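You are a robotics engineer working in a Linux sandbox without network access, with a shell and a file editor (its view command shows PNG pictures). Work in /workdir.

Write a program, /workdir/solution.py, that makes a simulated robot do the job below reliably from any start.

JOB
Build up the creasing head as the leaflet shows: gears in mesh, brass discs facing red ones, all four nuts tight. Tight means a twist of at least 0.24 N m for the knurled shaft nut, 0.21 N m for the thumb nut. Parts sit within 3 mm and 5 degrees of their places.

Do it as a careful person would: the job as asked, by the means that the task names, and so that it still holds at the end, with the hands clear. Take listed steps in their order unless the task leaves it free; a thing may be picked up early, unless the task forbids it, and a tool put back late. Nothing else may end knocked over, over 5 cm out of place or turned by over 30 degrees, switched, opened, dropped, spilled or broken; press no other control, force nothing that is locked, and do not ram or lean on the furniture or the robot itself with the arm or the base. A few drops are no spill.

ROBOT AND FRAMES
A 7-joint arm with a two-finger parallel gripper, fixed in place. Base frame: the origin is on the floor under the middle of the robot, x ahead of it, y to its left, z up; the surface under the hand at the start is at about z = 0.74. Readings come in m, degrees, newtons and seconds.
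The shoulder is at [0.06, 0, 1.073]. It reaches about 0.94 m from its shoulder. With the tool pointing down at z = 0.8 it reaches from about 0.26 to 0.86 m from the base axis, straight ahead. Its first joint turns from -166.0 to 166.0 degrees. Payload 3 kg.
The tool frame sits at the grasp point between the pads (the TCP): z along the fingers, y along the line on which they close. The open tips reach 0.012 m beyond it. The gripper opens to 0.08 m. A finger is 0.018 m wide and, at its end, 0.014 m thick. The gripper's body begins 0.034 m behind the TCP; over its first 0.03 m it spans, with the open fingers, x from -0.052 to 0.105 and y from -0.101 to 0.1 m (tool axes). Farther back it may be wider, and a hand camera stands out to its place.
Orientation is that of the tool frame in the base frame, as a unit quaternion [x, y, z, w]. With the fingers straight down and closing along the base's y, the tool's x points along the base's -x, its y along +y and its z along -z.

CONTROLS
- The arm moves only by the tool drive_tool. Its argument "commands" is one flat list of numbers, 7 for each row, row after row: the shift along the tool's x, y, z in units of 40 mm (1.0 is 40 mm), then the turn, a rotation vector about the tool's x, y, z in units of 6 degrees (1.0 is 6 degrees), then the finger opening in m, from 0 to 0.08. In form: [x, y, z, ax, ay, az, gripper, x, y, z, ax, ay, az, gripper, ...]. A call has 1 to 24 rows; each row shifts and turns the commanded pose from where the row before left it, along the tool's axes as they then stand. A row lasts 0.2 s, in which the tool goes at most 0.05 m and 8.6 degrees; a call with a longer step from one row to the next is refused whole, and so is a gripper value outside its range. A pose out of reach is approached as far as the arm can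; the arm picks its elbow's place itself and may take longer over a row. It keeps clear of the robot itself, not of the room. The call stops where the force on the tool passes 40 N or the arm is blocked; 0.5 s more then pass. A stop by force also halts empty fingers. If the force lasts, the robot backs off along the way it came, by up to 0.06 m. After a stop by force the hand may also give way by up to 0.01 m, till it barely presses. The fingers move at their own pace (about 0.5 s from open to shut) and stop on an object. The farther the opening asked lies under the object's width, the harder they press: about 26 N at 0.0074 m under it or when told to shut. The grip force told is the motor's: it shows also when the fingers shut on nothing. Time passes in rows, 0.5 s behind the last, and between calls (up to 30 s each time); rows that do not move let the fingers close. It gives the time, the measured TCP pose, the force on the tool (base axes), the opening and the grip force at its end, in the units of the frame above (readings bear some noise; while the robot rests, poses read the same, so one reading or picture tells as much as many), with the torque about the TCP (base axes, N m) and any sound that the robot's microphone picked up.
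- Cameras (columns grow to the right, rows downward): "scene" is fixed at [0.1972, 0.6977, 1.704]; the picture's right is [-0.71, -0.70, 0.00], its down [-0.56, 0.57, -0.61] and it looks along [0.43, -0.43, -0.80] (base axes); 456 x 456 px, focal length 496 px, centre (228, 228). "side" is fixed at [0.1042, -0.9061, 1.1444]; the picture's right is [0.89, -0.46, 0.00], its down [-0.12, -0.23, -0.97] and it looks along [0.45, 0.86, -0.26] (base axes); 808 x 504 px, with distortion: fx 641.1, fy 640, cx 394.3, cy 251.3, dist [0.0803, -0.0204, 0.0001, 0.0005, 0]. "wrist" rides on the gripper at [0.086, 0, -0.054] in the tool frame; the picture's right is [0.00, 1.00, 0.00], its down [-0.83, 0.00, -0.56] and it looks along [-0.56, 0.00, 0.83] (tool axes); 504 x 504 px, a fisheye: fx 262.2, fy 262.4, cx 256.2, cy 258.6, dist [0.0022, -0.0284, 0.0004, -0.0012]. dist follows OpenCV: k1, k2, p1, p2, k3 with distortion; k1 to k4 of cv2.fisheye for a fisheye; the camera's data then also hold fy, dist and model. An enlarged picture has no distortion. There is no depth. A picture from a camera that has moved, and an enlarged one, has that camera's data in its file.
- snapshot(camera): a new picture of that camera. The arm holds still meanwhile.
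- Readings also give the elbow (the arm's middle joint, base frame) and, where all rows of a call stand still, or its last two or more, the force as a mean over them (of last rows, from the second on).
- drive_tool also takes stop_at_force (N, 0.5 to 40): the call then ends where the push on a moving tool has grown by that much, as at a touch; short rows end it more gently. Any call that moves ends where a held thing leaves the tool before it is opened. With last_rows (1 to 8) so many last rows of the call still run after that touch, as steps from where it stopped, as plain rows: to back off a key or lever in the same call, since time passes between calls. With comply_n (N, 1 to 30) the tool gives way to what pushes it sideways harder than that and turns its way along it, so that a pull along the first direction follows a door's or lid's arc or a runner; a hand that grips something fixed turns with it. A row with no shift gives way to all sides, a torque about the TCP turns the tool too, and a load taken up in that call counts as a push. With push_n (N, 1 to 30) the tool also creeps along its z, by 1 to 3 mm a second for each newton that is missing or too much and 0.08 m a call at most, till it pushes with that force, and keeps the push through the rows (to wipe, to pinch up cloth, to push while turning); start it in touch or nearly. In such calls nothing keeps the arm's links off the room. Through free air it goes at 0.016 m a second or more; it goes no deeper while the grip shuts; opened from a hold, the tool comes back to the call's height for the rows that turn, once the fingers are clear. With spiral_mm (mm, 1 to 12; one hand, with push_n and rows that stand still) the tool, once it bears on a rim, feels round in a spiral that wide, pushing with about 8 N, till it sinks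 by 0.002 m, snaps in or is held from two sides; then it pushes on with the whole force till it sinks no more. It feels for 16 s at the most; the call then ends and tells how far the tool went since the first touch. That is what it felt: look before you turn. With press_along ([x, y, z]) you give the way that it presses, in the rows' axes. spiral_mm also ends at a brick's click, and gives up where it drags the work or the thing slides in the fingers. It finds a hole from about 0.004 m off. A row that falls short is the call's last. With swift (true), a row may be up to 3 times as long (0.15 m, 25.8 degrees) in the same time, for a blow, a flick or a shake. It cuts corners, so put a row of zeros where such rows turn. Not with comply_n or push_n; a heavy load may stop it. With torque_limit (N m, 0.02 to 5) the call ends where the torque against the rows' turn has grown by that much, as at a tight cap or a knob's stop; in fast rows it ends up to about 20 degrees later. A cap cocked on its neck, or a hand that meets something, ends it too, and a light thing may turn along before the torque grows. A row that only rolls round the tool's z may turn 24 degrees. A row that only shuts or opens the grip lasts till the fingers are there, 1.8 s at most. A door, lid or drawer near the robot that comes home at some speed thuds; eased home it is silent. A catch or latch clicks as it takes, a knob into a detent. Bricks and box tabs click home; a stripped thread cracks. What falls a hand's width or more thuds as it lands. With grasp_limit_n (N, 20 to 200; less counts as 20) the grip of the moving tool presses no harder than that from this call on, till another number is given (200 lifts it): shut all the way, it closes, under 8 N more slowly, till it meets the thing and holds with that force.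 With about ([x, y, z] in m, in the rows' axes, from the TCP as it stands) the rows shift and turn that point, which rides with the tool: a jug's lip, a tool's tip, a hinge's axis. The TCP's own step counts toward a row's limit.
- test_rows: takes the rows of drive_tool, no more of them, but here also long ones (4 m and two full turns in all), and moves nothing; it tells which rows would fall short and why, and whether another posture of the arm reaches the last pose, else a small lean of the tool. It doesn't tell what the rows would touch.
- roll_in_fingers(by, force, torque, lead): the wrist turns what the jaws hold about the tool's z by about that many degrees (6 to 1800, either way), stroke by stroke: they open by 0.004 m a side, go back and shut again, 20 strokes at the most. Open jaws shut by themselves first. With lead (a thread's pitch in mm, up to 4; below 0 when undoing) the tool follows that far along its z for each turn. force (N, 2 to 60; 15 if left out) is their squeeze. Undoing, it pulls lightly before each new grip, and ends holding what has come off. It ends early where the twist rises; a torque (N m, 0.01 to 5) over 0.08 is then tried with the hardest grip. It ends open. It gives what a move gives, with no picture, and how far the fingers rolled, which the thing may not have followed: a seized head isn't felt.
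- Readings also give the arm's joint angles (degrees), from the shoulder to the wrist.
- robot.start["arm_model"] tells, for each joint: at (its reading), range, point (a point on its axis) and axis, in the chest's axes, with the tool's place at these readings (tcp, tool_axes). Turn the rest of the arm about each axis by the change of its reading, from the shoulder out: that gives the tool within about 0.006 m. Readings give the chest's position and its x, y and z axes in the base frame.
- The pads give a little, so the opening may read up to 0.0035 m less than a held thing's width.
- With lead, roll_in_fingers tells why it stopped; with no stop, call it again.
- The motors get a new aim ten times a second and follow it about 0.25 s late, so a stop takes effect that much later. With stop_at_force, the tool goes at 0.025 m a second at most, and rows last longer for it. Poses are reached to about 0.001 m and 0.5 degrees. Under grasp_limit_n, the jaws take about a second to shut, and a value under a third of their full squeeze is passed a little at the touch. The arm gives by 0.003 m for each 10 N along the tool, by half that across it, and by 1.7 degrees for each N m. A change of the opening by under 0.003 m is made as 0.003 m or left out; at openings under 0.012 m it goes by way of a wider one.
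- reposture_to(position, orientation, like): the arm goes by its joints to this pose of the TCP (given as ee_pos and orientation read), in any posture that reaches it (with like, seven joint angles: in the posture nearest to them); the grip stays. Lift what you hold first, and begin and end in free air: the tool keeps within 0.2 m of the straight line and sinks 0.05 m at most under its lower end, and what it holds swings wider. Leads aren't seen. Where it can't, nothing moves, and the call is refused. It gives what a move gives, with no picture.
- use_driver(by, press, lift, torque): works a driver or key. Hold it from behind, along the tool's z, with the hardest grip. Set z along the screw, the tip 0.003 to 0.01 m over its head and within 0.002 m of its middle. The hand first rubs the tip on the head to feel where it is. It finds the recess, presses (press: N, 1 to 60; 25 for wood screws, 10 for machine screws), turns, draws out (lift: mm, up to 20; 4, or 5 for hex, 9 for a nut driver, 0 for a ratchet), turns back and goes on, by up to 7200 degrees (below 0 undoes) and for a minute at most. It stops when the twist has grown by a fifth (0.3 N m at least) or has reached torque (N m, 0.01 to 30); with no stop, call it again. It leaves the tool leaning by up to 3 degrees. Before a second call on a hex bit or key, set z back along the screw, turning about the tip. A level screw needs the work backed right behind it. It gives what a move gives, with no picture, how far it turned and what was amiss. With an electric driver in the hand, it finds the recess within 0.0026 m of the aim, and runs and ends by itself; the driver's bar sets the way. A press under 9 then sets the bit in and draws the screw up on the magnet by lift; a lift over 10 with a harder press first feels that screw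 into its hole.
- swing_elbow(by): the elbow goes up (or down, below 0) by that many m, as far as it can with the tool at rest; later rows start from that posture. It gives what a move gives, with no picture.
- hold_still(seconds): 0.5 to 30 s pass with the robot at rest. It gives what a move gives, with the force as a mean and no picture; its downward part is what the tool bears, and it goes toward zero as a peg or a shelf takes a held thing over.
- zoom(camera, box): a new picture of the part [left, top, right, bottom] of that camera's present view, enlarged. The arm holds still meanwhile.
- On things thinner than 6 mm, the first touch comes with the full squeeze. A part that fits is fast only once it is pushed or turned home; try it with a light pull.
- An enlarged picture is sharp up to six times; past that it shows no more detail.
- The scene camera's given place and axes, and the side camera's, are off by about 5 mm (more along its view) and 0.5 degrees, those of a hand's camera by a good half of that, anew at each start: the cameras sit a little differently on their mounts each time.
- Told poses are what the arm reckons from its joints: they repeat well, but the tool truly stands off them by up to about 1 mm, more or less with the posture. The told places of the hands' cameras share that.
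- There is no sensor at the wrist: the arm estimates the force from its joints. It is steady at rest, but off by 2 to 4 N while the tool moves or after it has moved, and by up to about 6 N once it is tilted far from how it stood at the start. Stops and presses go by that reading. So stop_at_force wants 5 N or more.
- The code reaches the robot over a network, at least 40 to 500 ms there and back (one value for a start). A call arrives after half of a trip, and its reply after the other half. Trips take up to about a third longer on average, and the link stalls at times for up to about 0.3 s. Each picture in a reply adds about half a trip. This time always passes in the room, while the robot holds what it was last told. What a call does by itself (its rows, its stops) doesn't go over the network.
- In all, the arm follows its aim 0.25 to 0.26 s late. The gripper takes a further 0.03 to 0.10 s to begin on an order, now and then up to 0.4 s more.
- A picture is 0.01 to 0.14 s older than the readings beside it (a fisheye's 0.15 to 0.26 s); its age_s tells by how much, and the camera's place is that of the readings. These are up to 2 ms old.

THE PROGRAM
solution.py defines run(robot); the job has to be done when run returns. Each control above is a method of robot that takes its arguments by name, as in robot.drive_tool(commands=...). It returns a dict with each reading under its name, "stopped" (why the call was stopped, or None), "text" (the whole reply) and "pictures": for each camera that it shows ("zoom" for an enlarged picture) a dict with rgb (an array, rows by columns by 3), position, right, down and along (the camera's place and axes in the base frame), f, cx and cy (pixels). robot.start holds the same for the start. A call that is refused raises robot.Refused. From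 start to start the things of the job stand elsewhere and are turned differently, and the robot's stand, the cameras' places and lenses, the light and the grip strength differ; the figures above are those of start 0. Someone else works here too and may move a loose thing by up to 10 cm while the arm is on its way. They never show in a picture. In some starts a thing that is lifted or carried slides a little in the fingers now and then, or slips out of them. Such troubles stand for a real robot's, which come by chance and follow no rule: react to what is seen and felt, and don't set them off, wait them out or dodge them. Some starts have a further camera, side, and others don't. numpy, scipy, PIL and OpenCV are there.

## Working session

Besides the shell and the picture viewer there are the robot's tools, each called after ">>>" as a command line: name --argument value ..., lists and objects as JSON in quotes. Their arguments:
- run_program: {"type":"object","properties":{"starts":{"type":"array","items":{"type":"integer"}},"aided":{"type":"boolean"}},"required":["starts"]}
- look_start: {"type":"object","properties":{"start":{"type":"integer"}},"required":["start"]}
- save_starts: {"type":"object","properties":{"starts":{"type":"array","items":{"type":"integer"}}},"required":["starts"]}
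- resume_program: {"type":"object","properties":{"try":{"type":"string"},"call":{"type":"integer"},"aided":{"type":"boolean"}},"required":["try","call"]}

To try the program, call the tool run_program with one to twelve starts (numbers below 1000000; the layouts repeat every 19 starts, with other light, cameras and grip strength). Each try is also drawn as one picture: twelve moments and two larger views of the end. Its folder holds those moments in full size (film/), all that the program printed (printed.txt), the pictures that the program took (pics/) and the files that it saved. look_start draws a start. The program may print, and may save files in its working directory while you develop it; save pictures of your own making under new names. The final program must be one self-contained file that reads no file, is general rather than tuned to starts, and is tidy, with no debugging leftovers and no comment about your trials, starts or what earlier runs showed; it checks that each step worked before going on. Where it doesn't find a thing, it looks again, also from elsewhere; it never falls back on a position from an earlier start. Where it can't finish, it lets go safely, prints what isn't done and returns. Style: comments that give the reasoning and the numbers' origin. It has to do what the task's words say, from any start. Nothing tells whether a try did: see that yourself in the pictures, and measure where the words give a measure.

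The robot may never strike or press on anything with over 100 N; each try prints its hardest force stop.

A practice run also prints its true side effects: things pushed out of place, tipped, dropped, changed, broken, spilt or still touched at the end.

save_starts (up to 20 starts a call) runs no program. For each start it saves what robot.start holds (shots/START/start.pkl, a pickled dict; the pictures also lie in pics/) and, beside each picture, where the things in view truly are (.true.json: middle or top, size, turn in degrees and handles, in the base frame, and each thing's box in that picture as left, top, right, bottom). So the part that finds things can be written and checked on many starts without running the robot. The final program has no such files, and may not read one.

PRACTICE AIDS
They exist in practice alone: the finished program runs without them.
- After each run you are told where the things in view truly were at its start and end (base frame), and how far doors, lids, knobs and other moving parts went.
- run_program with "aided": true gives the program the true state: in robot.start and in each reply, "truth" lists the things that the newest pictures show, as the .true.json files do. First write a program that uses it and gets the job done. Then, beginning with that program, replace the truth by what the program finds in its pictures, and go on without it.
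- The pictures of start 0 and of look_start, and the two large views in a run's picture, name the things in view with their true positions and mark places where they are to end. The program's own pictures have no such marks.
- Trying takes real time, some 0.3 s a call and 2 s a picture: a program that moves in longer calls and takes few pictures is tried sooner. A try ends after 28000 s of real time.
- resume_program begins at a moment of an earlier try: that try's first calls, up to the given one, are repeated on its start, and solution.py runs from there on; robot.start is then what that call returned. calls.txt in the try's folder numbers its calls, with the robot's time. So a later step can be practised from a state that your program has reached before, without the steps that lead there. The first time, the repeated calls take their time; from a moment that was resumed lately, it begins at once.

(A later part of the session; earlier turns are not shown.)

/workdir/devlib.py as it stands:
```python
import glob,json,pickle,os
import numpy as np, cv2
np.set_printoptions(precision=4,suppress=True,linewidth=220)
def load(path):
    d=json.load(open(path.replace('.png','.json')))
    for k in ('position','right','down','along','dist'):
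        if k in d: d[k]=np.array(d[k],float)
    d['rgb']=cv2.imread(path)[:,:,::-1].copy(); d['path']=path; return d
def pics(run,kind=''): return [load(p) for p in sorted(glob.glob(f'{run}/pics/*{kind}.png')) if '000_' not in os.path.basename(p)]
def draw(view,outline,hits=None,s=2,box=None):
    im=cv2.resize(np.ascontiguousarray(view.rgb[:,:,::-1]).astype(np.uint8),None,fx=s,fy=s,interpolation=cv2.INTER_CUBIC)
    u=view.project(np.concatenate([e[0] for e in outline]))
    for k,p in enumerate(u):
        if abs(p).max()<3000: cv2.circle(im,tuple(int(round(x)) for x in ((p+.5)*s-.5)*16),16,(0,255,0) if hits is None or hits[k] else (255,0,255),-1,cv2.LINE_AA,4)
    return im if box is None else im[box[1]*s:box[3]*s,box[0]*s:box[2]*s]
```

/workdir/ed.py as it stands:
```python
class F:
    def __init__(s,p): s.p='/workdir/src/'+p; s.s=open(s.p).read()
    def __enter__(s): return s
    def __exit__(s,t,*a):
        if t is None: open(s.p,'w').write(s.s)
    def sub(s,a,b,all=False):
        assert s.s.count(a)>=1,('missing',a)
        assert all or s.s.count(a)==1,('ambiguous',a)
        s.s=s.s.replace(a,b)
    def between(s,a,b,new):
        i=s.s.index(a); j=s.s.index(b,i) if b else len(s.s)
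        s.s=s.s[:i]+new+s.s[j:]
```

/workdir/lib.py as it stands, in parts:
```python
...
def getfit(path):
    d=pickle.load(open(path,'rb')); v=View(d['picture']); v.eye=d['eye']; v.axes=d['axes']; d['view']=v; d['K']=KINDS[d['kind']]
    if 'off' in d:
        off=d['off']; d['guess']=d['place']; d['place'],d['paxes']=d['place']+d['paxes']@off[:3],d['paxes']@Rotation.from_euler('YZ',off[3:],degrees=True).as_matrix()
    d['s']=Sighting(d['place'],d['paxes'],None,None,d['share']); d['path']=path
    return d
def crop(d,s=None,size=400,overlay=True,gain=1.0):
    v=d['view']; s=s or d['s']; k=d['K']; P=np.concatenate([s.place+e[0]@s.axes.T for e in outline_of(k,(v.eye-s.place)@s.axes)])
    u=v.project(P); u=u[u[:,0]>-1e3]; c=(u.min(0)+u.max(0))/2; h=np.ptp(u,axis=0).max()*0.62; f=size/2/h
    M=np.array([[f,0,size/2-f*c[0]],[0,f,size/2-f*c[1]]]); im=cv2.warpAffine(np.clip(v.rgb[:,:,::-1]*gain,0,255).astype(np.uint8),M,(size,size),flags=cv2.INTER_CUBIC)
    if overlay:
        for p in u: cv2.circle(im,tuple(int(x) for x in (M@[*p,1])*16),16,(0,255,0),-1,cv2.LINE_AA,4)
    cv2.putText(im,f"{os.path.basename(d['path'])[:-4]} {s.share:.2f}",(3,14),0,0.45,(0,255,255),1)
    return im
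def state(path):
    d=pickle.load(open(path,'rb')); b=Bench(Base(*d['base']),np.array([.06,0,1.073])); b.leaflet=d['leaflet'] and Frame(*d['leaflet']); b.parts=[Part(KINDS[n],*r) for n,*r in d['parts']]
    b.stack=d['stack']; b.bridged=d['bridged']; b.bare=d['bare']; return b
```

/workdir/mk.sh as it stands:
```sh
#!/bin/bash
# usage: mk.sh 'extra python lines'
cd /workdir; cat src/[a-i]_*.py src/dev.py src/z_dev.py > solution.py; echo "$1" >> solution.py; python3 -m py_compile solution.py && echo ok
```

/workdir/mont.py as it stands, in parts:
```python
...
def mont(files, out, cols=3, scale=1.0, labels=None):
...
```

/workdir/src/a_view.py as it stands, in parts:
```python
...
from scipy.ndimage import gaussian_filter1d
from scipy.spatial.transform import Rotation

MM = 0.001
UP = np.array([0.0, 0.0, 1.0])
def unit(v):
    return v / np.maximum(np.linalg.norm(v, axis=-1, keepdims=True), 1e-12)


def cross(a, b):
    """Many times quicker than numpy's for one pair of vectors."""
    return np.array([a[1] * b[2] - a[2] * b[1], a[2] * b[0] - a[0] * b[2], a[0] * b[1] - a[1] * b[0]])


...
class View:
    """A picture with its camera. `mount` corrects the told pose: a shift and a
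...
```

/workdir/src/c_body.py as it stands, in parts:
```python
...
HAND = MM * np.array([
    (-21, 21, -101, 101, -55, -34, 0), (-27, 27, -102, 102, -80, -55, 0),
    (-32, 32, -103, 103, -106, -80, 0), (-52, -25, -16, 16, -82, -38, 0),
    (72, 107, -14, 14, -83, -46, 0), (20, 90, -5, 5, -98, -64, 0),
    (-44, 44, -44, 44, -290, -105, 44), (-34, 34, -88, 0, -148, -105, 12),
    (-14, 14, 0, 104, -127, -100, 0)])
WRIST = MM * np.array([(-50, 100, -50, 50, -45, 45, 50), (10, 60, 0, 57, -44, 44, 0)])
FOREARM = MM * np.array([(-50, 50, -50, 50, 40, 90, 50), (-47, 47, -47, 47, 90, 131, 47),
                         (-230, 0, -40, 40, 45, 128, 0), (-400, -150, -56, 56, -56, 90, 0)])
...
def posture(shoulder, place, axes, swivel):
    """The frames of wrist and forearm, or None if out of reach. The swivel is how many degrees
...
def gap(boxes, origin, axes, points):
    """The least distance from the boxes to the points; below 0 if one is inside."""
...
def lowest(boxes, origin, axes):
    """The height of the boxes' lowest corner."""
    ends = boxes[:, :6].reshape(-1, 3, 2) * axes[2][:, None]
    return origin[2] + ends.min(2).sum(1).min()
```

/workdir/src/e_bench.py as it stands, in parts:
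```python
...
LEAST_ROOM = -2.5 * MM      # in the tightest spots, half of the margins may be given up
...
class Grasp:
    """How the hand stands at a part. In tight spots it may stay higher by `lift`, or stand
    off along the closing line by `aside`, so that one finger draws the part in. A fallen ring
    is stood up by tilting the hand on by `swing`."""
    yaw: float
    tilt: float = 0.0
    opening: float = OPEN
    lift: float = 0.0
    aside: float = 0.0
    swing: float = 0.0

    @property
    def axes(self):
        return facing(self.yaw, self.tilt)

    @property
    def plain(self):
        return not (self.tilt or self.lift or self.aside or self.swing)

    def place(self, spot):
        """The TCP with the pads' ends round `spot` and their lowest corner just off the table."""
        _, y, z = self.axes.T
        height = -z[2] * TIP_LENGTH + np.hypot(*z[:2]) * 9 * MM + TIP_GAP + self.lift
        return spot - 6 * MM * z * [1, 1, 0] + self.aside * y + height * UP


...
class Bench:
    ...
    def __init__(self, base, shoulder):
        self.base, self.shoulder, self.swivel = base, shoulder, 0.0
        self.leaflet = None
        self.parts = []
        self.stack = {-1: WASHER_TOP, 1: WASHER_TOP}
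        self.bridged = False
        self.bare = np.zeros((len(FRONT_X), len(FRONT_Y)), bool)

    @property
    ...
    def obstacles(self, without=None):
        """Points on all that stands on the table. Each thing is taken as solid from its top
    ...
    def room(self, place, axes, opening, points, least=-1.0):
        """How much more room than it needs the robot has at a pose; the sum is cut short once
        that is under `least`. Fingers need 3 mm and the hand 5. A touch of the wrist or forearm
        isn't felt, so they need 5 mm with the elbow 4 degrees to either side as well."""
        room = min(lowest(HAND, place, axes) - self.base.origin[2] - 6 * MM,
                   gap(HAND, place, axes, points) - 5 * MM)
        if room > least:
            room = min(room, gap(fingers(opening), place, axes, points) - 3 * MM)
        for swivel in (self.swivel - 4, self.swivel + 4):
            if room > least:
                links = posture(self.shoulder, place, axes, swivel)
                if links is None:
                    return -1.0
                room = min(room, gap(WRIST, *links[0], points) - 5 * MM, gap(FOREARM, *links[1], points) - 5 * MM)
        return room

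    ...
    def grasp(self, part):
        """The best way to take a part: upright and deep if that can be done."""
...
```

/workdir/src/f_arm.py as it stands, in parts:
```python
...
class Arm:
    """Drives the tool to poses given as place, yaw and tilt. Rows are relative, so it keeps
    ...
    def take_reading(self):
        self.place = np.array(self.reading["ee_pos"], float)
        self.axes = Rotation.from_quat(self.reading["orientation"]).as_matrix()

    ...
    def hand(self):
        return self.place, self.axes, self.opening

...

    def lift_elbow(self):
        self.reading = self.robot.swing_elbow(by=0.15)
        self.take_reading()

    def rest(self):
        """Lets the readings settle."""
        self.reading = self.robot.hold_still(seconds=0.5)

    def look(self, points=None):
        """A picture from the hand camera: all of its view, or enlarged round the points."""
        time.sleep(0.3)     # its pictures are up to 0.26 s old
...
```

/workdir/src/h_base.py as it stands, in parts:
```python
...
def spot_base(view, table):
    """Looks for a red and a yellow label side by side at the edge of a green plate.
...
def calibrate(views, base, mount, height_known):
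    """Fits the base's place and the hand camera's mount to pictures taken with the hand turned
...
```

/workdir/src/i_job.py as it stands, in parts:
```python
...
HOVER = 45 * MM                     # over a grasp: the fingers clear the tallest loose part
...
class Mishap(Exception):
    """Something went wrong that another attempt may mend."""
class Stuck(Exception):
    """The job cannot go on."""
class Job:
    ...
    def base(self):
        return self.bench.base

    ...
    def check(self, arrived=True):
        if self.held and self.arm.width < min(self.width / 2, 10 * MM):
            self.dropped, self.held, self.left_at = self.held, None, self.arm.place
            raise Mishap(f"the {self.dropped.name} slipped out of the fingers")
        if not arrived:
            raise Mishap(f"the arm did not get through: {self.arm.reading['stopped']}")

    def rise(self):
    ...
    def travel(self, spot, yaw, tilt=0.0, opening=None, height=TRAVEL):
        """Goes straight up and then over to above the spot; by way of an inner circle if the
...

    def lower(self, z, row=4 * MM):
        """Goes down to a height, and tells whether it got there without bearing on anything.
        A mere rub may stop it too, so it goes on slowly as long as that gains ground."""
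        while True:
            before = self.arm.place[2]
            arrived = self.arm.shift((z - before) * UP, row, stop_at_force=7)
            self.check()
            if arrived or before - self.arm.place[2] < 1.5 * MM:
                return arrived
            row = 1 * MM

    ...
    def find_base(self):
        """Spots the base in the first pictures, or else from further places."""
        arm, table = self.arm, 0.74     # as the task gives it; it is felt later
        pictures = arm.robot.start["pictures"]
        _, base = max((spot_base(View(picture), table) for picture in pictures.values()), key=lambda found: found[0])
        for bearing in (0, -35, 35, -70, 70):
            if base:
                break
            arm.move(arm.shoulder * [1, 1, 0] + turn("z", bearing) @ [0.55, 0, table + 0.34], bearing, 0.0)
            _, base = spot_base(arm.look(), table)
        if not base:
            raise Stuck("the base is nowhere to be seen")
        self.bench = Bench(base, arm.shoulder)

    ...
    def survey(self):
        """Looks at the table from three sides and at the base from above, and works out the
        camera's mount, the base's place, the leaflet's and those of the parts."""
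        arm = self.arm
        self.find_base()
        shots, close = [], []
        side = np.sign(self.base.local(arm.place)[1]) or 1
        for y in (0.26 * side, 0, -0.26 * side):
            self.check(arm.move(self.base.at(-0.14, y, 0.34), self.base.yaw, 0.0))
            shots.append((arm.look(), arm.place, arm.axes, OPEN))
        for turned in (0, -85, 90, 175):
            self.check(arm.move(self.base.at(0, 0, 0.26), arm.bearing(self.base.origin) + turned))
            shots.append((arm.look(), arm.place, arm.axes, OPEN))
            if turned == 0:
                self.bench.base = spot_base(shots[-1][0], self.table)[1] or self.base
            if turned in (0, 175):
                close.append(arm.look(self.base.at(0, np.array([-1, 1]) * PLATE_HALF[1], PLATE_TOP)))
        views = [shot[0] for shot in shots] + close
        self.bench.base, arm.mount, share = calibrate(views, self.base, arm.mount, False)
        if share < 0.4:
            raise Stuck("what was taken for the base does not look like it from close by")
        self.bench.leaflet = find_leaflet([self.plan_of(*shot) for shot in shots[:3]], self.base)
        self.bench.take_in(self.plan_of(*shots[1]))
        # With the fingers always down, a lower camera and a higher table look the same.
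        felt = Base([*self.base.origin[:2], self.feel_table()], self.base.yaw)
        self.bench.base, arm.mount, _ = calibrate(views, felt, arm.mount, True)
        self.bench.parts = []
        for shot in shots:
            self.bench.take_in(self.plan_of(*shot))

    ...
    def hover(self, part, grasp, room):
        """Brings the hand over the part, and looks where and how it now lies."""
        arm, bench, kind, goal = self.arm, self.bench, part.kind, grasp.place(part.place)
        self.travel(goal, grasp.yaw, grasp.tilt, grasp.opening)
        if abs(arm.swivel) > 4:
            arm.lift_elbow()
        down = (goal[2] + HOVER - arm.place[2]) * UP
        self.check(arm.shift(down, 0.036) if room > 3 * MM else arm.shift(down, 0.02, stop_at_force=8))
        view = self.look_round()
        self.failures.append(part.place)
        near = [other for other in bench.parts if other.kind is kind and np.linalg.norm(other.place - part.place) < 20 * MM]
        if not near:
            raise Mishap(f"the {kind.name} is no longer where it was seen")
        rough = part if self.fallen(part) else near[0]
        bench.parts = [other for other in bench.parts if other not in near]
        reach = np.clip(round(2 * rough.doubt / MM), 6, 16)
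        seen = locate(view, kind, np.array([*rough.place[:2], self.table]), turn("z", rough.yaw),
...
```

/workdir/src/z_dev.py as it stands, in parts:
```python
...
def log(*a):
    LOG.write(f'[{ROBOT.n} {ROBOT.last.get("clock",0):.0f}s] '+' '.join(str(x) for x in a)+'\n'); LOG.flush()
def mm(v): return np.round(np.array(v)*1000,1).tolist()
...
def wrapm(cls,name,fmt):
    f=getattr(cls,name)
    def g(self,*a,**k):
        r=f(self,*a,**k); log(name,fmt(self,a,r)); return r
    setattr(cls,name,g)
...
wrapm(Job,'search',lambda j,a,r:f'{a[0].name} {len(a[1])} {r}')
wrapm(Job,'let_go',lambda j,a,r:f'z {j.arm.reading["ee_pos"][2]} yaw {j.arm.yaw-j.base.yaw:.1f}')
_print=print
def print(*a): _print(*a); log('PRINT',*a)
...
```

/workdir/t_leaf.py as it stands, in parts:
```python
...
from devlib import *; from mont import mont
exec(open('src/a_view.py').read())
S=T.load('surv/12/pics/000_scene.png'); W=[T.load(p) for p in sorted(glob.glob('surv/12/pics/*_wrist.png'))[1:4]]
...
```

View /workdir/runs/030_start116/film.png

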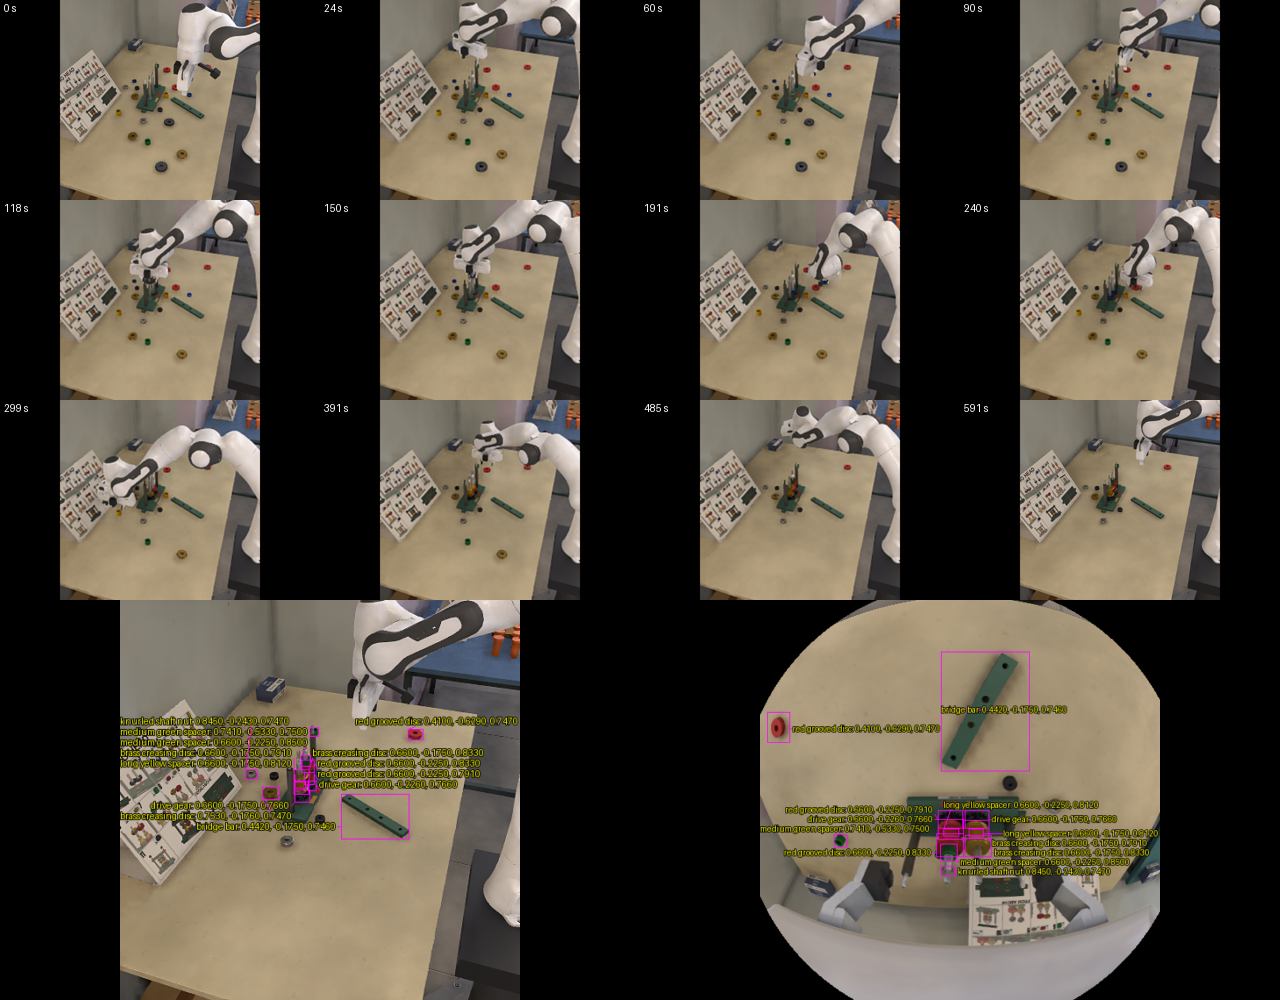

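```bash
cd /workdir && cat > t_blk.py <<'EOF'
from lib import *
run=sys.argv[1]; st=pickle.load(open(f'runs/{run}/state{sys.argv[2]}.pkl','rb')); b=state(f'runs/{run}/state{sys.argv[2]}.pkl')
class R: start=st['start']
a=Arm(R); b.shoulder=a.shoulder; pts=b.obstacles()
for n,name,kw,rec,last in pickle.load(open(f'runs/{run}/trace.pkl','rb')):
    if int(sys.argv[3])<=n<=int(sys.argv[4]) and 'ee_pos' in rec:
        a.reading=rec; a.take_reading(); sw=a.swivel; L=posture(b.shoulder,a.place,a.axes,sw)
        g=[gap(HAND,a.place,a.axes,pts)]+([gap(WRIST,*L[0],pts),gap(FOREARM,*L[1],pts)] if L else [])
        L0=posture(b.shoulder,a.place,a.axes,0)
        print(n,name,rec['ee_pos'],f'yaw {a.yaw:.0f} tilt {a.tilt:.0f} swivel {sw:.1f}',(np.array(g)*1000).round(1),'wrist',L and L[0][0].round(3),'reach',L and np.linalg.norm(L[0][0]-b.shoulder).round(3),L0 and round(gap(FOREARM,*L0[1],pts)*1000,1),rec['joint angles'],rec['elbow'],(rec['stopped'] or '')[16:40])
print(b.base.origin,b.base.yaw,b.leaflet.origin,b.leaflet.yaw)
EOF
python3 t_blk.py 030_start116 13 222 238; ls runs/030_start116/film
```

```text
222 drive_tool [0.661, -0.2249, 0.9336] yaw 90 tilt 0 swivel -9.5 [30. 30. 30.] wrist [ 0.583 -0.183  1.14 ] reach 0.558 30.0 [-0.9, 26.3, -21.6, 105.4, 12.1, 50.3, -118.1] [0.268, -0.0341, 1.3219] 
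223 drive_tool [0.6604, -0.2253, 0.8851] yaw 90 tilt 0 swivel -10.8 [ 6.1 30.  30. ] wrist [ 0.584 -0.181  1.092] reach 0.554 30.0 [-0.9, 31.0, -21.3, 106.2, 15.1, 45.4, -120.0] [0.2881, -0.034, 1.3039] 
224 drive_tool [0.6604, -0.2252, 0.8853] yaw 90 tilt 0 swivel -10.8 [ 6.3 30.  30. ] wrist [ 0.584 -0.181  1.092] reach 0.554 30.0 [-0.9, 31.0, -21.3, 106.2, 15.0, 45.4, -120.0] [0.2881, -0.034, 1.3039] 
225 drive_tool [0.6604, -0.2247, 0.9789] yaw 90 tilt 0 swivel -8.8 [30. 30. 30.] wrist [ 0.582 -0.184  1.186] reach 0.565 30.0 [0.1, 22.7, -22.9, 103.7, 10.3, 55.5, -117.0] [0.2521, -0.0321, 1.335] 
226 drive_tool [0.571, -0.2249, 0.9785] yaw -0 tilt -0 swivel -6.4 [30. 30. 30.] wrist [ 0.494 -0.181  1.185] reach 0.483 30.0 [13.8, 10.1, -38.4, 122.9, 8.1, 49.3, -29.3] [0.188, -0.021, 1.373] 
228 drive_tool [0.7404, -0.5275, 0.9793] yaw 120 tilt 40 swivel -13.2 [30. 30. 30.] wrist [ 0.601 -0.391  1.092] reach 0.668 30.0 [-25.3, 51.0, -17.1, 70.6, -10.7, 23.7, -143.8] [0.3162, -0.1478, 1.2109] 
229 swing_elbow [0.7404, -0.5275, 0.9793] yaw 120 tilt 40 swivel -13.2 [30. 30. 30.] wrist [ 0.601 -0.391  1.092] reach 0.668 30.0 [-25.3, 51.0, -17.1, 70.6, -10.7, 23.7, -143.8] [0.3162, -0.1478, 1.2109] 
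230 drive_tool [0.74, -0.5277, 0.8624] yaw 120 tilt 40 swivel -17.2 [30. 30. -3.] wrist [ 0.598 -0.396  0.977] reach 0.675 15.7 [-25.0, 63.0, -19.1, 67.4, -9.5, 15.7, -140.4] [0.3361, -0.158, 1.1471] : the arm was blocked; t
231 drive_tool [0.7395, -0.5289, 0.9795] yaw 120 tilt 40 swivel -13.0 [30. 30. 30.] wrist [ 0.6   -0.393  1.092] reach 0.668 30.0 [-25.6, 51.0, -16.8, 70.5, -10.9, 23.7, -143.8] [0.3158, -0.149, 1.211] 
232 drive_tool [0.7397, -0.5287, 0.9792] yaw 120 tilt 40 swivel -13.1 [30. 30. 30.] wrist [ 0.6   -0.393  1.092] reach 0.668 30.0 [-25.6, 51.0, -16.9, 70.5, -10.9, 23.7, -143.8] [0.3158, -0.149, 1.211] 
234 drive_tool [0.7397, -0.5287, 0.9792] yaw 120 tilt 40 swivel -13.3 [30. 30. 30.] wrist [ 0.601 -0.392  1.092] reach 0.669 30.0 [-25.3, 51.1, -17.2, 70.4, -11.0, 24.0, -143.1] [0.3172, -0.1482, 1.21] 
235 swing_elbow [0.7397, -0.5287, 0.9792] yaw 120 tilt 40 swivel -13.3 [30. 30. 30.] wrist [ 0.601 -0.392  1.092] reach 0.669 30.0 [-25.3, 51.1, -17.2, 70.4, -11.0, 24.0, -143.1] [0.3172, -0.1482, 1.21] 
236 drive_tool [0.735, -0.5358, 0.8211] yaw 119 tilt 40 swivel -18.1 [30.  30.  -6.1] wrist [ 0.594 -0.404  0.937] reach 0.684 16.0 [-26.2, 68.5, -19.1, 63.3, -10.0, 14.6, -138.4] [0.3372, -0.1671, 1.1161] : the force on the tool 
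237 drive_tool [0.735, -0.535, 0.9785] yaw 119 tilt 40 swivel -12.3 [30. 30. 30.] wrist [ 0.597 -0.398  1.092] reach 0.669 30.0 [-26.8, 51.1, -15.9, 70.0, -12.0, 24.5, -143.1] [0.314, -0.1532, 1.2101] 
238 drive_tool [0.7357, -0.5355, 0.9793] yaw 119 tilt 40 swivel -12.4 [30. 30. 30.] wrist [ 0.598 -0.399  1.093] reach 0.67 30.0 [-26.8, 51.2, -15.9, 69.7, -12.0, 24.5, -143.0] [0.3141, -0.1541, 1.2091] 
[ 0.6602 -0.2     0.739 ] 0.0313701711862911 [0.8631 0.0311 0.7386] -1.9714625248961697
00_0s.png
01_24s.png
02_60s.png
03_90s.png
04_118s.png
05_150s.png
06_191s.png
07_240s.png
08_299s.png
09_391s.png
10_485s.png
11_591s.png
```

```bash
cd /workdir && cat tw.py; python3 tw.py 030_start112 | cut -c1-260; python3 tw.py 030_start100 | cut -c1-260; grep -m2 " take " runs/030_start1{12,00}/log.txt | cut -c1-110
```

```text
from lib import *
import re
for run in sys.argv[1:]:
    T={n:(name,kw,rec) for n,name,kw,rec,last in pickle.load(open(f'runs/{run}/trace.pkl','rb'))}
    L=open(f'runs/{run}/log.txt').read().splitlines()
    for a,b in zip(L,L[1:]):
        if '] run_down' in a and '] tighten' in b:
            i,j=(int(re.match(r'\[(\d+)',x)[1]) for x in (a,b))
            print(run,b.split()[3],'last stroke',T[i-1][2]['torque'][2],(T[i-1][2]['stopped'] or '')[:0],'|',' '.join(f"{T[k][2]['torque'][2]:.2f}"+('' if abs(T[k][1]['commands'][5]-0.5)<0.01 else 'o' if T[k][1]['commands'][6] else 'c') for k in range(i+1,j+1)))
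030_start112 0.34 last stroke -0.09  | -0.03o -0.06o 0.15 0.09c 0.17 0.08 -0.01 0.01 -0.14 0.30 0.52 0.35 0.29 0.39 0.22 0.31 0.15 0.14 0.08 0.07 0.34 0.52 0.26 0.38 -0.03 0.14 0.27 0.18 0.21 0.08 0.11 0.13 0.26 0.14 -0.04o 0.07 0.11
030_start112 0.29 last stroke -0.13  | 0.10o 0.13o -0.04 0.00c 0.22 0.39 0.37 0.12 0.21 0.26 0.19 0.12 0.07 0.13 -0.04 0.17 0.28 0.05 0.21 0.27 0.11 0.09 0.21 0.27 0.08 0.05 0.15 0.30 0.39 0.25 0.13 0.09 0.20 0.24 0.12o -0.01 -0.01
030_start112 0.40 last stroke 0.19  | 0.00o 0.06o 0.01 0.07c 0.23 0.17 0.14 0.13 0.05 0.16 0.30 0.55 0.37 0.29 0.22 0.28 0.27 0.24 0.18 0.17 0.08 0.31 0.28 0.31 0.12 0.19 0.22 0.13 0.12 -0.01 0.10 0.03 0.24 0.31 0.01o 0.00 -0.05
030_start112 0.05 last stroke 0.3  | -0.03o -0.02o -0.13 -0.13c 0.01 0.06 0.08 -0.03 -0.06 -0.07 0.06 0.04 0.09 -0.08 -0.04 -0.04 0.03 -0.01 0.18 -0.04 0.09 0.01 -0.10 -0.07 0.11 0.04 -0.07 -0.10 0.04 -0.04 -0.12 -0.05 -0.04 0.13 0.12o -0.05 0.20
030_start112 0.37 last stroke 0.07  | -0.06o 0.19o -0.06 0.04c -0.01 0.10 0.07 0.00 0.23 0.43 0.33 0.46 0.19 0.17 0.12 0.34 0.13 0.27 0.12 0.03 0.05 0.30 0.15 0.34 0.20 0.24 0.23 0.01 0.13 0.06 -0.12 0.29 0.23 0.44 0.06o 0.00 -0.03
030_start100 0.56 last stroke 0.05  | 0.02o 0.13o 0.19 0.08c 0.47 0.26 0.31 0.24 0.55 0.48 0.53 0.46 0.47 0.53 0.49 0.38 0.19 -0.01 -0.05 0.34 0.72 0.79 0.56 0.52 0.38 0.29 0.37 0.35 0.16 0.21 0.38 0.75 0.61 0.50 0.08o 0.21 0.02
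030_start100 0.57 last stroke 0.05  | 0.03o 0.17o 0.20 0.26c 0.43 0.33 0.43 0.26 0.37 0.21 0.20 0.54 0.65 0.82 0.75 0.58 0.58 0.51 0.41 0.47 0.51 0.18 0.33 0.04 0.21 0.53 0.59 0.63 0.64 0.40 0.56 0.39 0.33 0.23 0.23o 0.16 0.07
030_start100 0.15 last stroke 0.09  | 0.14o 0.20o 0.10 0.14c 0.03 0.11 0.06 0.08 0.02 0.17 0.17 0.06 0.28 0.17 0.26 0.10 0.10 -0.02 0.13 0.07 0.01 0.06 0.09 0.06 0.04 0.05 0.16 0.11 0.19 0.13 0.11 0.05 0.12 0.16 -0.09o 0.16 0.05
030_start100 0.53 last stroke 0.14  | 0.19o 0.13o 0.01 -0.05c 0.03 0.15 0.20 0.29 0.18 0.35 0.29 0.37 0.33 0.49 0.53 0.64 0.62 0.46 0.51 0.39 0.32 0.32 0.15 0.13 0.08 0.36 0.49 0.64 0.43 0.40 0.36 0.41 0.40 0.28 0.07o 0.10 0.03
030_start100 0.44 last stroke -0.02  | 0.20o 0.15o 0.25 0.19c 0.47 0.36 0.32 0.25 0.14 0.09 0.27 0.45 0.52 0.39 0.51 0.49 0.55 0.55 0.51 0.27 0.20 0.05 0.37 0.54 0.46 0.40 0.49 0.49 0.24 0.28 0.25 0.12 0.22 0.36 0.01o 0.08 -0.03
runs/030_start112/log.txt:[39 98s] take width 0.0538 grip 22.1 z 0.7534 F [ 0.7 -1.7  1.8] swivel 3
runs/030_start112/log.txt:[56 128s] take width 0.0538 grip 22.3 z 0.7538 F [ 1.5 -0.3  1.4] swivel 6
runs/030_start100/log.txt:[40 97s] take width 0.0538 grip 37.7 z 0.7541 F [ 1.4 -1.1  0.4] swivel 11
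runs/030_start100/log.txt:[56 124s] take width 0.0538 grip 38.0 z 0.7539 F [1.3 0.5 0.6] swivel 6
```

```bash
cd /workdir && python3 - <<'EOF'
from ed import F
with F('a_view.py') as f:
    f.sub("from scipy.spatial","from scipy.optimize import least_squares\nfrom scipy.spatial")
with F('f_arm.py') as f:
    s=f.s; i=s.index('    @property\n    def swivel(self):'); j=s.index('    @property\n    def hand(self):')
    f.s=s[:i]+'''    def chain(self, angles):
        """For these joint angles: the elbow's swivel, as posture() takes it, and how the tool is
        turned and shifted from its pose in the arm's model."""
        model, turned, shift, pivots = self.robot.start["arm_model"], np.eye(3), np.zeros(3), []
        for at, point, axis, angle in zip(model["at"], model["point"], model["axis"], angles):
            pivots.append(turned @ point + shift)
            step = Rotation.from_rotvec(unit(turned @ axis) * (angle - at), degrees=True).as_matrix()
            turned, shift = step @ turned, step @ (shift - pivots[-1]) + pivots[-1]
        elbow, line = pivots[3] - pivots[1], unit(pivots[4] - pivots[1])
        up = unit(UP - line[2] * line)
        return np.array([np.arctan2(elbow @ cross(line, up), elbow @ up), *turned.ravel(), *shift])

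    @property
    def swivel(self):
        return np.degrees(self.chain(self.reading["joint angles"])[0])

'''+s[j:]
    f.sub('''    def lift_elbow(self):
        self.reading = self.robot.swing_elbow(by=0.15)
        self.take_reading()
''','''    def lift_elbow(self):
        """Brings the elbow to its highest place, from which it drifts as the arm moves about."""
        angles = np.array(self.reading["joint angles"], float)
        wanted = np.array([0.0, *self.chain(angles)[1:]])
        like = least_squares(lambda tried: self.chain(tried) - wanted, angles).x
        with suppress(self.robot.Refused):
            self.reading = self.robot.reposture_to(position=list(self.reading["ee_pos"]), like=like.tolist(),
                                                   orientation=list(self.reading["orientation"]))
        self.take_reading()
''')
with F('e_bench.py') as f:
    f.sub('''        self.bridged = False
''','''        self.bridged = False
        self.blocked = []       # poses at which the arm has met something unknown
''')
    f.sub('''        room = min(lowest(HAND''','''        if any(np.hypot(*(place - at)[:2]) < 25 * MM and place[2] < at[2] + 5 * MM and np.sum(axes * turned) > 2.8
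               for at, turned in self.blocked):
            return -1.0
        room = min(lowest(HAND''')
with F('i_job.py') as f:
    f.sub('''        if not arrived:
            raise Mishap''','''        if not arrived:
            self.bench.blocked.append((self.arm.place, self.arm.axes))
            raise Mishap''')
    f.sub('''        self.travel(goal, grasp.yaw, grasp.tilt, grasp.opening)
        if abs(arm.swivel) > 4:
            arm.lift_elbow()
        down = (goal[2] + HOVER - arm.place[2]) * UP
        self.check(arm.shift(down, 0.036) if room > 3 * MM else arm.shift(down, 0.02, stop_at_force=8))
''','''        self.travel(goal, grasp.yaw, grasp.tilt, grasp.opening)
        self.descend(goal, room < 3 * MM)
''')
    f.sub('''    def lower(self, z''','''    def descend(self, goal, cramped):
        """Goes straight down to HOVER over a goal. The elbow drifts by up to a few degrees on the
        way; where that matters, it is set right after each short stage."""
        arm, bench, points = self.arm, self.bench, self.bench.obstacles()

        def room(place, swivel):
            bench.swivel = swivel
            return min(bench.room(place, arm.axes, arm.opening, points), 3 * MM)

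        safe = all(room(goal, arm.swivel + drift) >= room(goal, 0.0) for drift in (-8, 8))
        heights = np.linspace(arm.place[2], goal[2] + HOVER, 2 if safe else 5)
        for before, height in zip(heights, [*heights[1:], None]):
            if not safe and abs(arm.swivel) > 2:
                arm.lift_elbow()
            if height:
                down = (height - arm.place[2]) * UP
                self.check(safe or room(arm.place + down, arm.swivel) > LEAST_ROOM - 2 * MM)
                self.check(arm.shift(down, 0.02, stop_at_force=8) if cramped else arm.shift(down, 0.036))

    def lower(self, z''')
EOF
grep -n "lift_elbow\|swivel" src/i_job.py; python3 -c "
import pickle;print(pickle.load(open('runs/030_start116/state13.pkl','rb'))['call'])"
```

```text
89:        self.bench.swivel = arm.swivel
97:        self.bench.swivel = arm.swivel
104:        def room(place, swivel):
105:            bench.swivel = swivel
108:        safe = all(room(goal, arm.swivel + drift) >= room(goal, 0.0) for drift in (-8, 8))
111:            if not safe and abs(arm.swivel) > 2:
112:                arm.lift_elbow()
115:                self.check(safe or room(arm.place + down, arm.swivel) > LEAST_ROOM - 2 * MM)
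288:        self.bench.swivel = 0.0
336:            goal, bench.swivel = grasp.place(part.place), arm.swivel
392:            bench.swivel, points = arm.swivel, bench.obstacles(without=part)
432:            bench.swivel = 0.0
227
```

```bash
cd /workdir && python3 - <<'EOF'
from ed import F
with F('i_job.py') as f:
    s=f.s; i=s.index('    def descend(self'); j=s.index('    def lower(self, z')
    f.s=s[:i]+'''    def descend(self, goal, points, cramped):
        """Goes straight down to HOVER over a goal. The elbow drifts by some degrees on the way;
        where that matters, the hand goes in stages, and the elbow is set right between them."""
        arm, bench = self.arm, self.bench

        def room(place, swivel):
            bench.swivel = swivel
            return min(bench.room(place, arm.axes, arm.opening, points), 3 * MM)

        def mind_elbow():
            if not roomy and abs(arm.swivel) > 2:
                arm.lift_elbow()

        roomy = all(room(goal, arm.swivel + drift) >= room(goal, 0.0) for drift in (-8, 8))
        mind_elbow()
        for height in np.linspace(arm.place[2], goal[2] + HOVER, 2 if roomy else 4)[1:]:
            down = (height - arm.place[2]) * UP
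            self.check(roomy or room(arm.place + down, arm.swivel) > LEAST_ROOM - 2 * MM)
            self.check(arm.shift(down, 0.02, stop_at_force=8) if cramped else arm.shift(down, 0.036))
            mind_elbow()

'''+s[j:]
    f.sub("self.descend(goal, room < 3 * MM)","self.descend(goal, bench.obstacles(without=part), room < 3 * MM)")
    f.sub('''raise Mishap(f"the arm did not get through: {self.arm.reading['stopped']}")''','''raise Mishap("the arm's way was not free")''')
with F('z_dev.py') as f:
    f.sub("wrapm(Job,'let_go'","""_lift=Arm.lift_elbow
def lift(a):
    s,p=a.swivel,a.place; _lift(a); log(f'lift_elbow {s:.1f} -> {a.swivel:.1f} moved {mm(a.place-p)}')
Arm.lift_elbow=lift
wrapm(Job,'let_go'""")
EOF
./mk.sh 'RESUME="/workdir/runs/030_start116/state13.pkl"; LAST=17'
```

```text
ok
```

>>> resume_program --try "030_start116" --call 227

```text
start 116: the program ran to its end; ended at 696 s after 106 calls; force stops 0; side effects: none; picture: runs/031_start116/film.png
truly, at the start (base frame, m): drive gear middle [0.453, 0.247, 0.746], turned -174.0 degrees; short blue spacer middle [0.819, -0.321, 0.746], turned 29.0 degrees; brass creasing disc middle [0.753, -0.176, 0.747], turned 118.0 degrees; long yellow spacer middle [0.582, -0.234, 0.754], turned 172.0 degrees; brass creasing disc middle [0.642, 0.121, 0.747], turned 115.0 degrees; medium green spacer middle [0.741, -0.533, 0.75], turned 77.0 degrees; brass creasing disc middle [0.385, 0.154, 0.747], turned -23.0 degrees; drive gear middle [0.502, -0.031, 0.746], turned 147.0 degrees; short blue spacer middle [0.456, -0.291, 0.746], turned -96.0 degrees; red grooved disc middle [0.551, -0.336, 0.747], turned -133.0 degrees; long yellow spacer middle [0.779, -0.009, 0.754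], turned 35.0 degrees; red grooved disc middle [0.662, -0.51, 0.747], turned 125.0 degrees; medium green spacer middle [0.559, 0.134, 0.75], turned -85.0 degrees; red grooved disc middle [0.41, -0.629, 0.747], turned 157.0 degrees; bridge bar middle [0.442, -0.175, 0.746], turned -27.0 degrees; knurled shaft nut middle [0.845, -0.243, 0.747], turned 174.0 degrees
truly, at the end (base frame, m): drive gear middle [0.66, -0.175, 0.766], turned -166.0 degrees; short blue spacer middle [0.66, -0.175, 0.778], turned 40.0 degrees; brass creasing disc middle [0.66, -0.175, 0.867], turned 120.0 degrees; long yellow spacer middle [0.66, -0.175, 0.812], turned 172.0 degrees; brass creasing disc middle [0.66, -0.175, 0.791], turned 123.0 degrees; medium green spacer middle [0.66, -0.175, 0.85], turned 74.0 degrees; brass creasing disc middle [0.66, -0.175, 0.833], turned -20.0 degrees; drive gear middle [0.66, -0.226, 0.766], turned 159.0 degrees; short blue spacer middle [0.66, -0.225, 0.778], turned -98.0 degrees; red grooved disc middle [0.66, -0.225, 0.791], turned -135.0 degrees; long yellow spacer middle [0.66, -0.225, 0.812], turned 25.0 degrees; red grooved disc middle [0.66, -0.225, 0.833], turned 118.0 degrees; medium green spacer middle [0.66, -0.225, 0.85], turned -87.0 degrees; red grooved disc middle [0.66, -0.225, 0.867], turned 153.0 degrees; bridge bar middle [0.442, -0.175, 0.746], turned -27.0 degrees; knurled shaft nut middle [0.845, -0.243, 0.747], turned 174.0 degrees
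done 17 sim 696s real 280s
```

```bash
cd /workdir && grep -E "lift_elbow|take |choose" runs/031_start116/log.txt | cut -c1-150; grep -B1 -E "reposture|REFUSED" runs/031_start116/trace.txt | sed -E "s/\{'position.*\]\}//" | cut -c1-230; grep -E "hover long" runs/030_start116/log.txt; grep -h -E "hover bridge" runs/030_start100/log.txt
```

```text
[227 479s] choose medium green spacer at [81.6, -331.6] doubt 1.6 yaw 120 tilt 40 op 44 lift 0 aside 0 swing 0 room 3.9
[229 486s] lift_elbow -13.3 -> 0.1 moved [0.6, 0.5, 0.7]
[232 490s] lift_elbow -3.7 -> -1.0 moved [0.6, -0.5, 0.3]
[234 493s] lift_elbow -2.8 -> -1.1 moved [0.3, 0.7, 0.0]
[238 502s] take width 0.0266 grip 29.2 z 0.7571 F [-0.7 -1.1  0. ] swivel -2
[246 519s] choose medium green spacer at [-145.0, -325.0] doubt 8.0 yaw 90 tilt 0 op 44 lift 0 aside 0 swing 0 room 5.0
[253 535s] take width 0.027 grip 28.9 z 0.7533 F [ 0.4 -1.   0.8] swivel 9
[263 553s] choose red disc at [-250.7, -429.7] doubt 5.1 yaw 90 tilt 0 op 65 lift 0 aside 0 swing 0 room 5.0
[269 568s] take width 0.0475 grip 28.9 z 0.7532 F [ 1.8 -0.6  0.1] swivel 9
[279 586s] choose brass disc at [93.0, 25.1] doubt 2.1 yaw 150 tilt -8 op 65 lift 0 aside 0 swing 0 room 5.1
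[281 594s] lift_elbow 22.1 -> 1.2 moved [-1.1, 0.6, -1.0]
[285 599s] lift_elbow 2.2 -> 0.2 moved [-0.4, -0.3, -0.0]
[289 607s] take width 0.0482 grip 29.5 z 0.7555 F [ 2.5 -0.5 -1.1] swivel -1
[295 621s] choose brass disc at [-145.0, -190.0] doubt 8.0 yaw 90 tilt 0 op 65 lift 0 aside 0 swing 0 room 5.0
[302 635s] take width 0.0482 grip 29.4 z 0.753 F [ 2.3 -2.6 -0.1] swivel -7
[312 652s] choose shaft nut at [-42.6, 209.9] doubt 4.6 yaw 90 tilt 0 op 50 lift 0 aside 0 swing 0 room 5.0
[318 666s] take width 0.0331 grip 28.5 z 0.7537 F [ 1.4  0.3 -2.4] swivel -1
228 [7] drive_tool {'commands': 16} 484.4 [0.7404, -0.5277, 0.9794] [0.815, -0.467, 0.296, 0.172] [0.7, -2.0, 0.7] [0.39, 0.22, 0.21] 0.0439 0.0 [-25.3, 51.0, -17.2, 70.4, -10.8, 23.9, -143.8] None {}
229 [9] reposture_to  486.2 [0.7406, -0.5277, 0.9797] [0.815, -0.468, 0.294, 0.173] [-0.1, -0.7, -0.3] [0.1, 0.02, 0.07] 0.0439 0.1 [-37.2, 50.1, 0.2, 68.6, -33.2, 27.7, -132.4] None {}
--
231 [12] drive_tool {'commands': 2} 489.0 [0.7413, -0.5277, 0.8608] [0.815, -0.468, 0.294, 0.172] [0.0, -0.7, -0.4] [0.14, -0.05, 0.21] 0.0439 0.1 [-35.4, 62.0, -4.1, 64.6, -36.0, 19.9, -125.9] None {}
232 [13] reposture_to  490.3 [0.7412, -0.5282, 0.8612] [0.815, -0.468, 0.294, 0.172] [-0.3, -1.7, -0.3] [0.25, -0.05, 0.21] 0.0439 0.1 [-37.4, 62.0, -1.1, 64.1, -40.2, 21.0, -124.1] None {}
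233 [14] drive_tool {'commands': 2} 491.7 [0.7412, -0.5274, 0.8016] [0.815, -0.468, 0.294, 0.172] [0.7, -1.4, 0.7] [0.31, 0.07, 0.21] 0.0439 0.0 [-36.6, 70.0, -2.9, 58.3, -40.6, 18.8, -121.9] None {}
234 [15] reposture_to  492.9 [0.7415, -0.5275, 0.8015] [0.816, -0.467, 0.294, 0.172] [1.0, -1.7, 0.0] [0.29, 0.02, 0.21] 0.0439 0.2 [-37.7, 70.1, -1.1, 57.9, -43.4, 19.4, -120.9] None {}
--
280 [167] drive_tool {'commands': 19} 592.2 [0.753, -0.175, 0.9777] [0.964, -0.256, -0.069, -0.015] [2.2, -2.2, -0.5] [0.12, 0.22, -0.07] 0.0644 0.1 [-35.5, 44.8, 31.7, 70.3, -19.8, 78.4, -155.1] None {}
281 [168] reposture_to  594.2 [0.7528, -0.1746, 0.978] [0.964, -0.255, -0.068, -0.016] [2.8, -1.4, 0.5] [0.18, 0.26, -0.13] 0.0644 0.0 [-15.8, 40.5, 1.8, 71.1, 0.7, 76.2, -165.0] None {}
--
284 [171] drive_tool {'commands': 2} 598.1 [0.7526, -0.175, 0.8] [0.964, -0.255, -0.068, -0.015] [1.3, -1.0, -0.1] [0.05, -0.02, 0.04] 0.0644 0.1 [-16.5, 54.0, 2.7, 74.7, -0.5, 59.2, -164.9] None {}
285 [172] reposture_to  599.4 [0.7524, -0.1749, 0.7999] [0.964, -0.255, -0.068, -0.015] [1.0, -0.3, -0.4] [-0.07, 0.13, 0.05] 0.0644 0.0 [-14.8, 53.9, 0.3, 74.8, 1.8, 59.1, -166.1] None {}
[136 296s]    hover long yellow spacer share 0.72 [-0.9, -4.5, -0.1] [0.0, 0.0]
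[152 325s]    hover long yellow spacer share 0.49 [2.2, -0.0, -0.0] [0.0, 0.0]
[165 353s]    hover long yellow spacer share 0.72 [-0.8, -4.6, -0.1] [-0.0, 0.0]
[26 68s]    hover bridge bar share 0.48 [-0.0, 2.2, 0.0] [-0.0, -0.6]
[662 985s]    hover bridge bar share 0.75 [2.1, -3.1, 0.1] [0.0, 2.1]
[675 1006s]    hover bridge bar share 0.80 [0.1, -0.1, 0.0] [0.0, -0.7]
```

```bash
cd /workdir && grep -E "^\[1(4[6-9]|5[0-9]) " runs/030_start116/log.txt | cut -c1-150; python3 - <<'EOF'
from lib import *
ims=[]
for p in ['runs/030_start116/fits/0152_hover.pkl','runs/030_start100/fits/0026_hover.pkl']:
    d=getfit(p); ims+=[crop(d,overlay=False,size=330),crop(d,size=330)]
mont(ims,'v/a.png',4)
EOF
```

```text
[146 316s] let_go z 0.8845 yaw 90.0
[149 320s]    behold long yellow spacer share 0.65 [-0.4, 0.1, -0.2] [-0.0, -0.0]
[149 320s] == 9 put a long yellow spacer on the shaft by the yellow label
[149 320s] choose long yellow spacer at [-79.9, -33.8] doubt 3.5 yaw 15 tilt -8 op 44 lift 0 aside 0 swing 0 room 4.8
[152 325s]    hover long yellow spacer share 0.49 [2.2, -0.0, -0.0] [0.0, 0.0]
[152 325s]   FALLEN long yellow spacer share 0.67 [-77.2, -33.5, 0.0] yaw 6 lean 0 1s
[155 333s] take width 0.0274 grip 29.1 z 0.7545 F [ 1.8 -0.5  0.5] swivel -2
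[155 333s] get_at long yellow spacer yaw 15 tilt -8 op 44 lift 0 aside 0 swing 0 room 4.8
```

View /workdir/v/a.png

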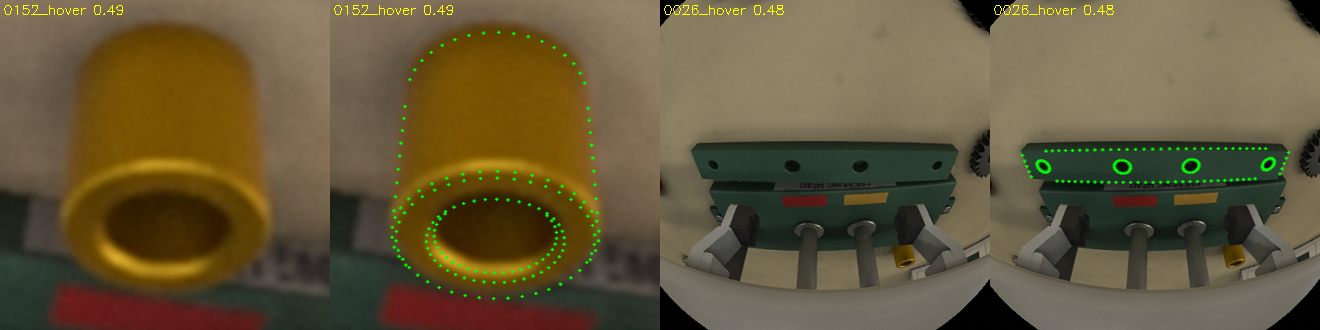

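```bash
cd /workdir && grep -c REFUSED runs/0[23]*/trace.txt | grep -v ":0"; python3 - <<'EOF'
from ed import F
with F('i_job.py') as f:
    f.sub('''        pictures = arm.robot.start["pictures"]
        _, base = max((spot_base(View(picture), table) for picture in pictures.values()), key=lambda found: found[0])
''','''        pictures = [] if self.bench else arm.robot.start["pictures"].values()
        found = [spot_base(View(picture), table) for picture in pictures]
        _, base = max(found, key=lambda found: found[0], default=(0, None))
''')
    f.sub('''        """Spots the base in the first pictures, or else from further places."""''','''        """Spots the base in the first pictures; if not, or if that was a mistake, from further places."""''')
    f.sub('''        self.bench.base, arm.mount, share = calibrate(views, self.base, arm.mount, False)
        if share < 0.4:
            raise Stuck("what was taken for the base does not look like it from close by")
''','''        base, mount, share = calibrate(views, self.base, arm.mount, False)
        if share < 0.4:
            raise Mishap("what was taken for the base does not look like it from close by")
        self.bench.base, arm.mount = base, mount
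''')
EOF
./mk.sh ''
```

```text
ok
```

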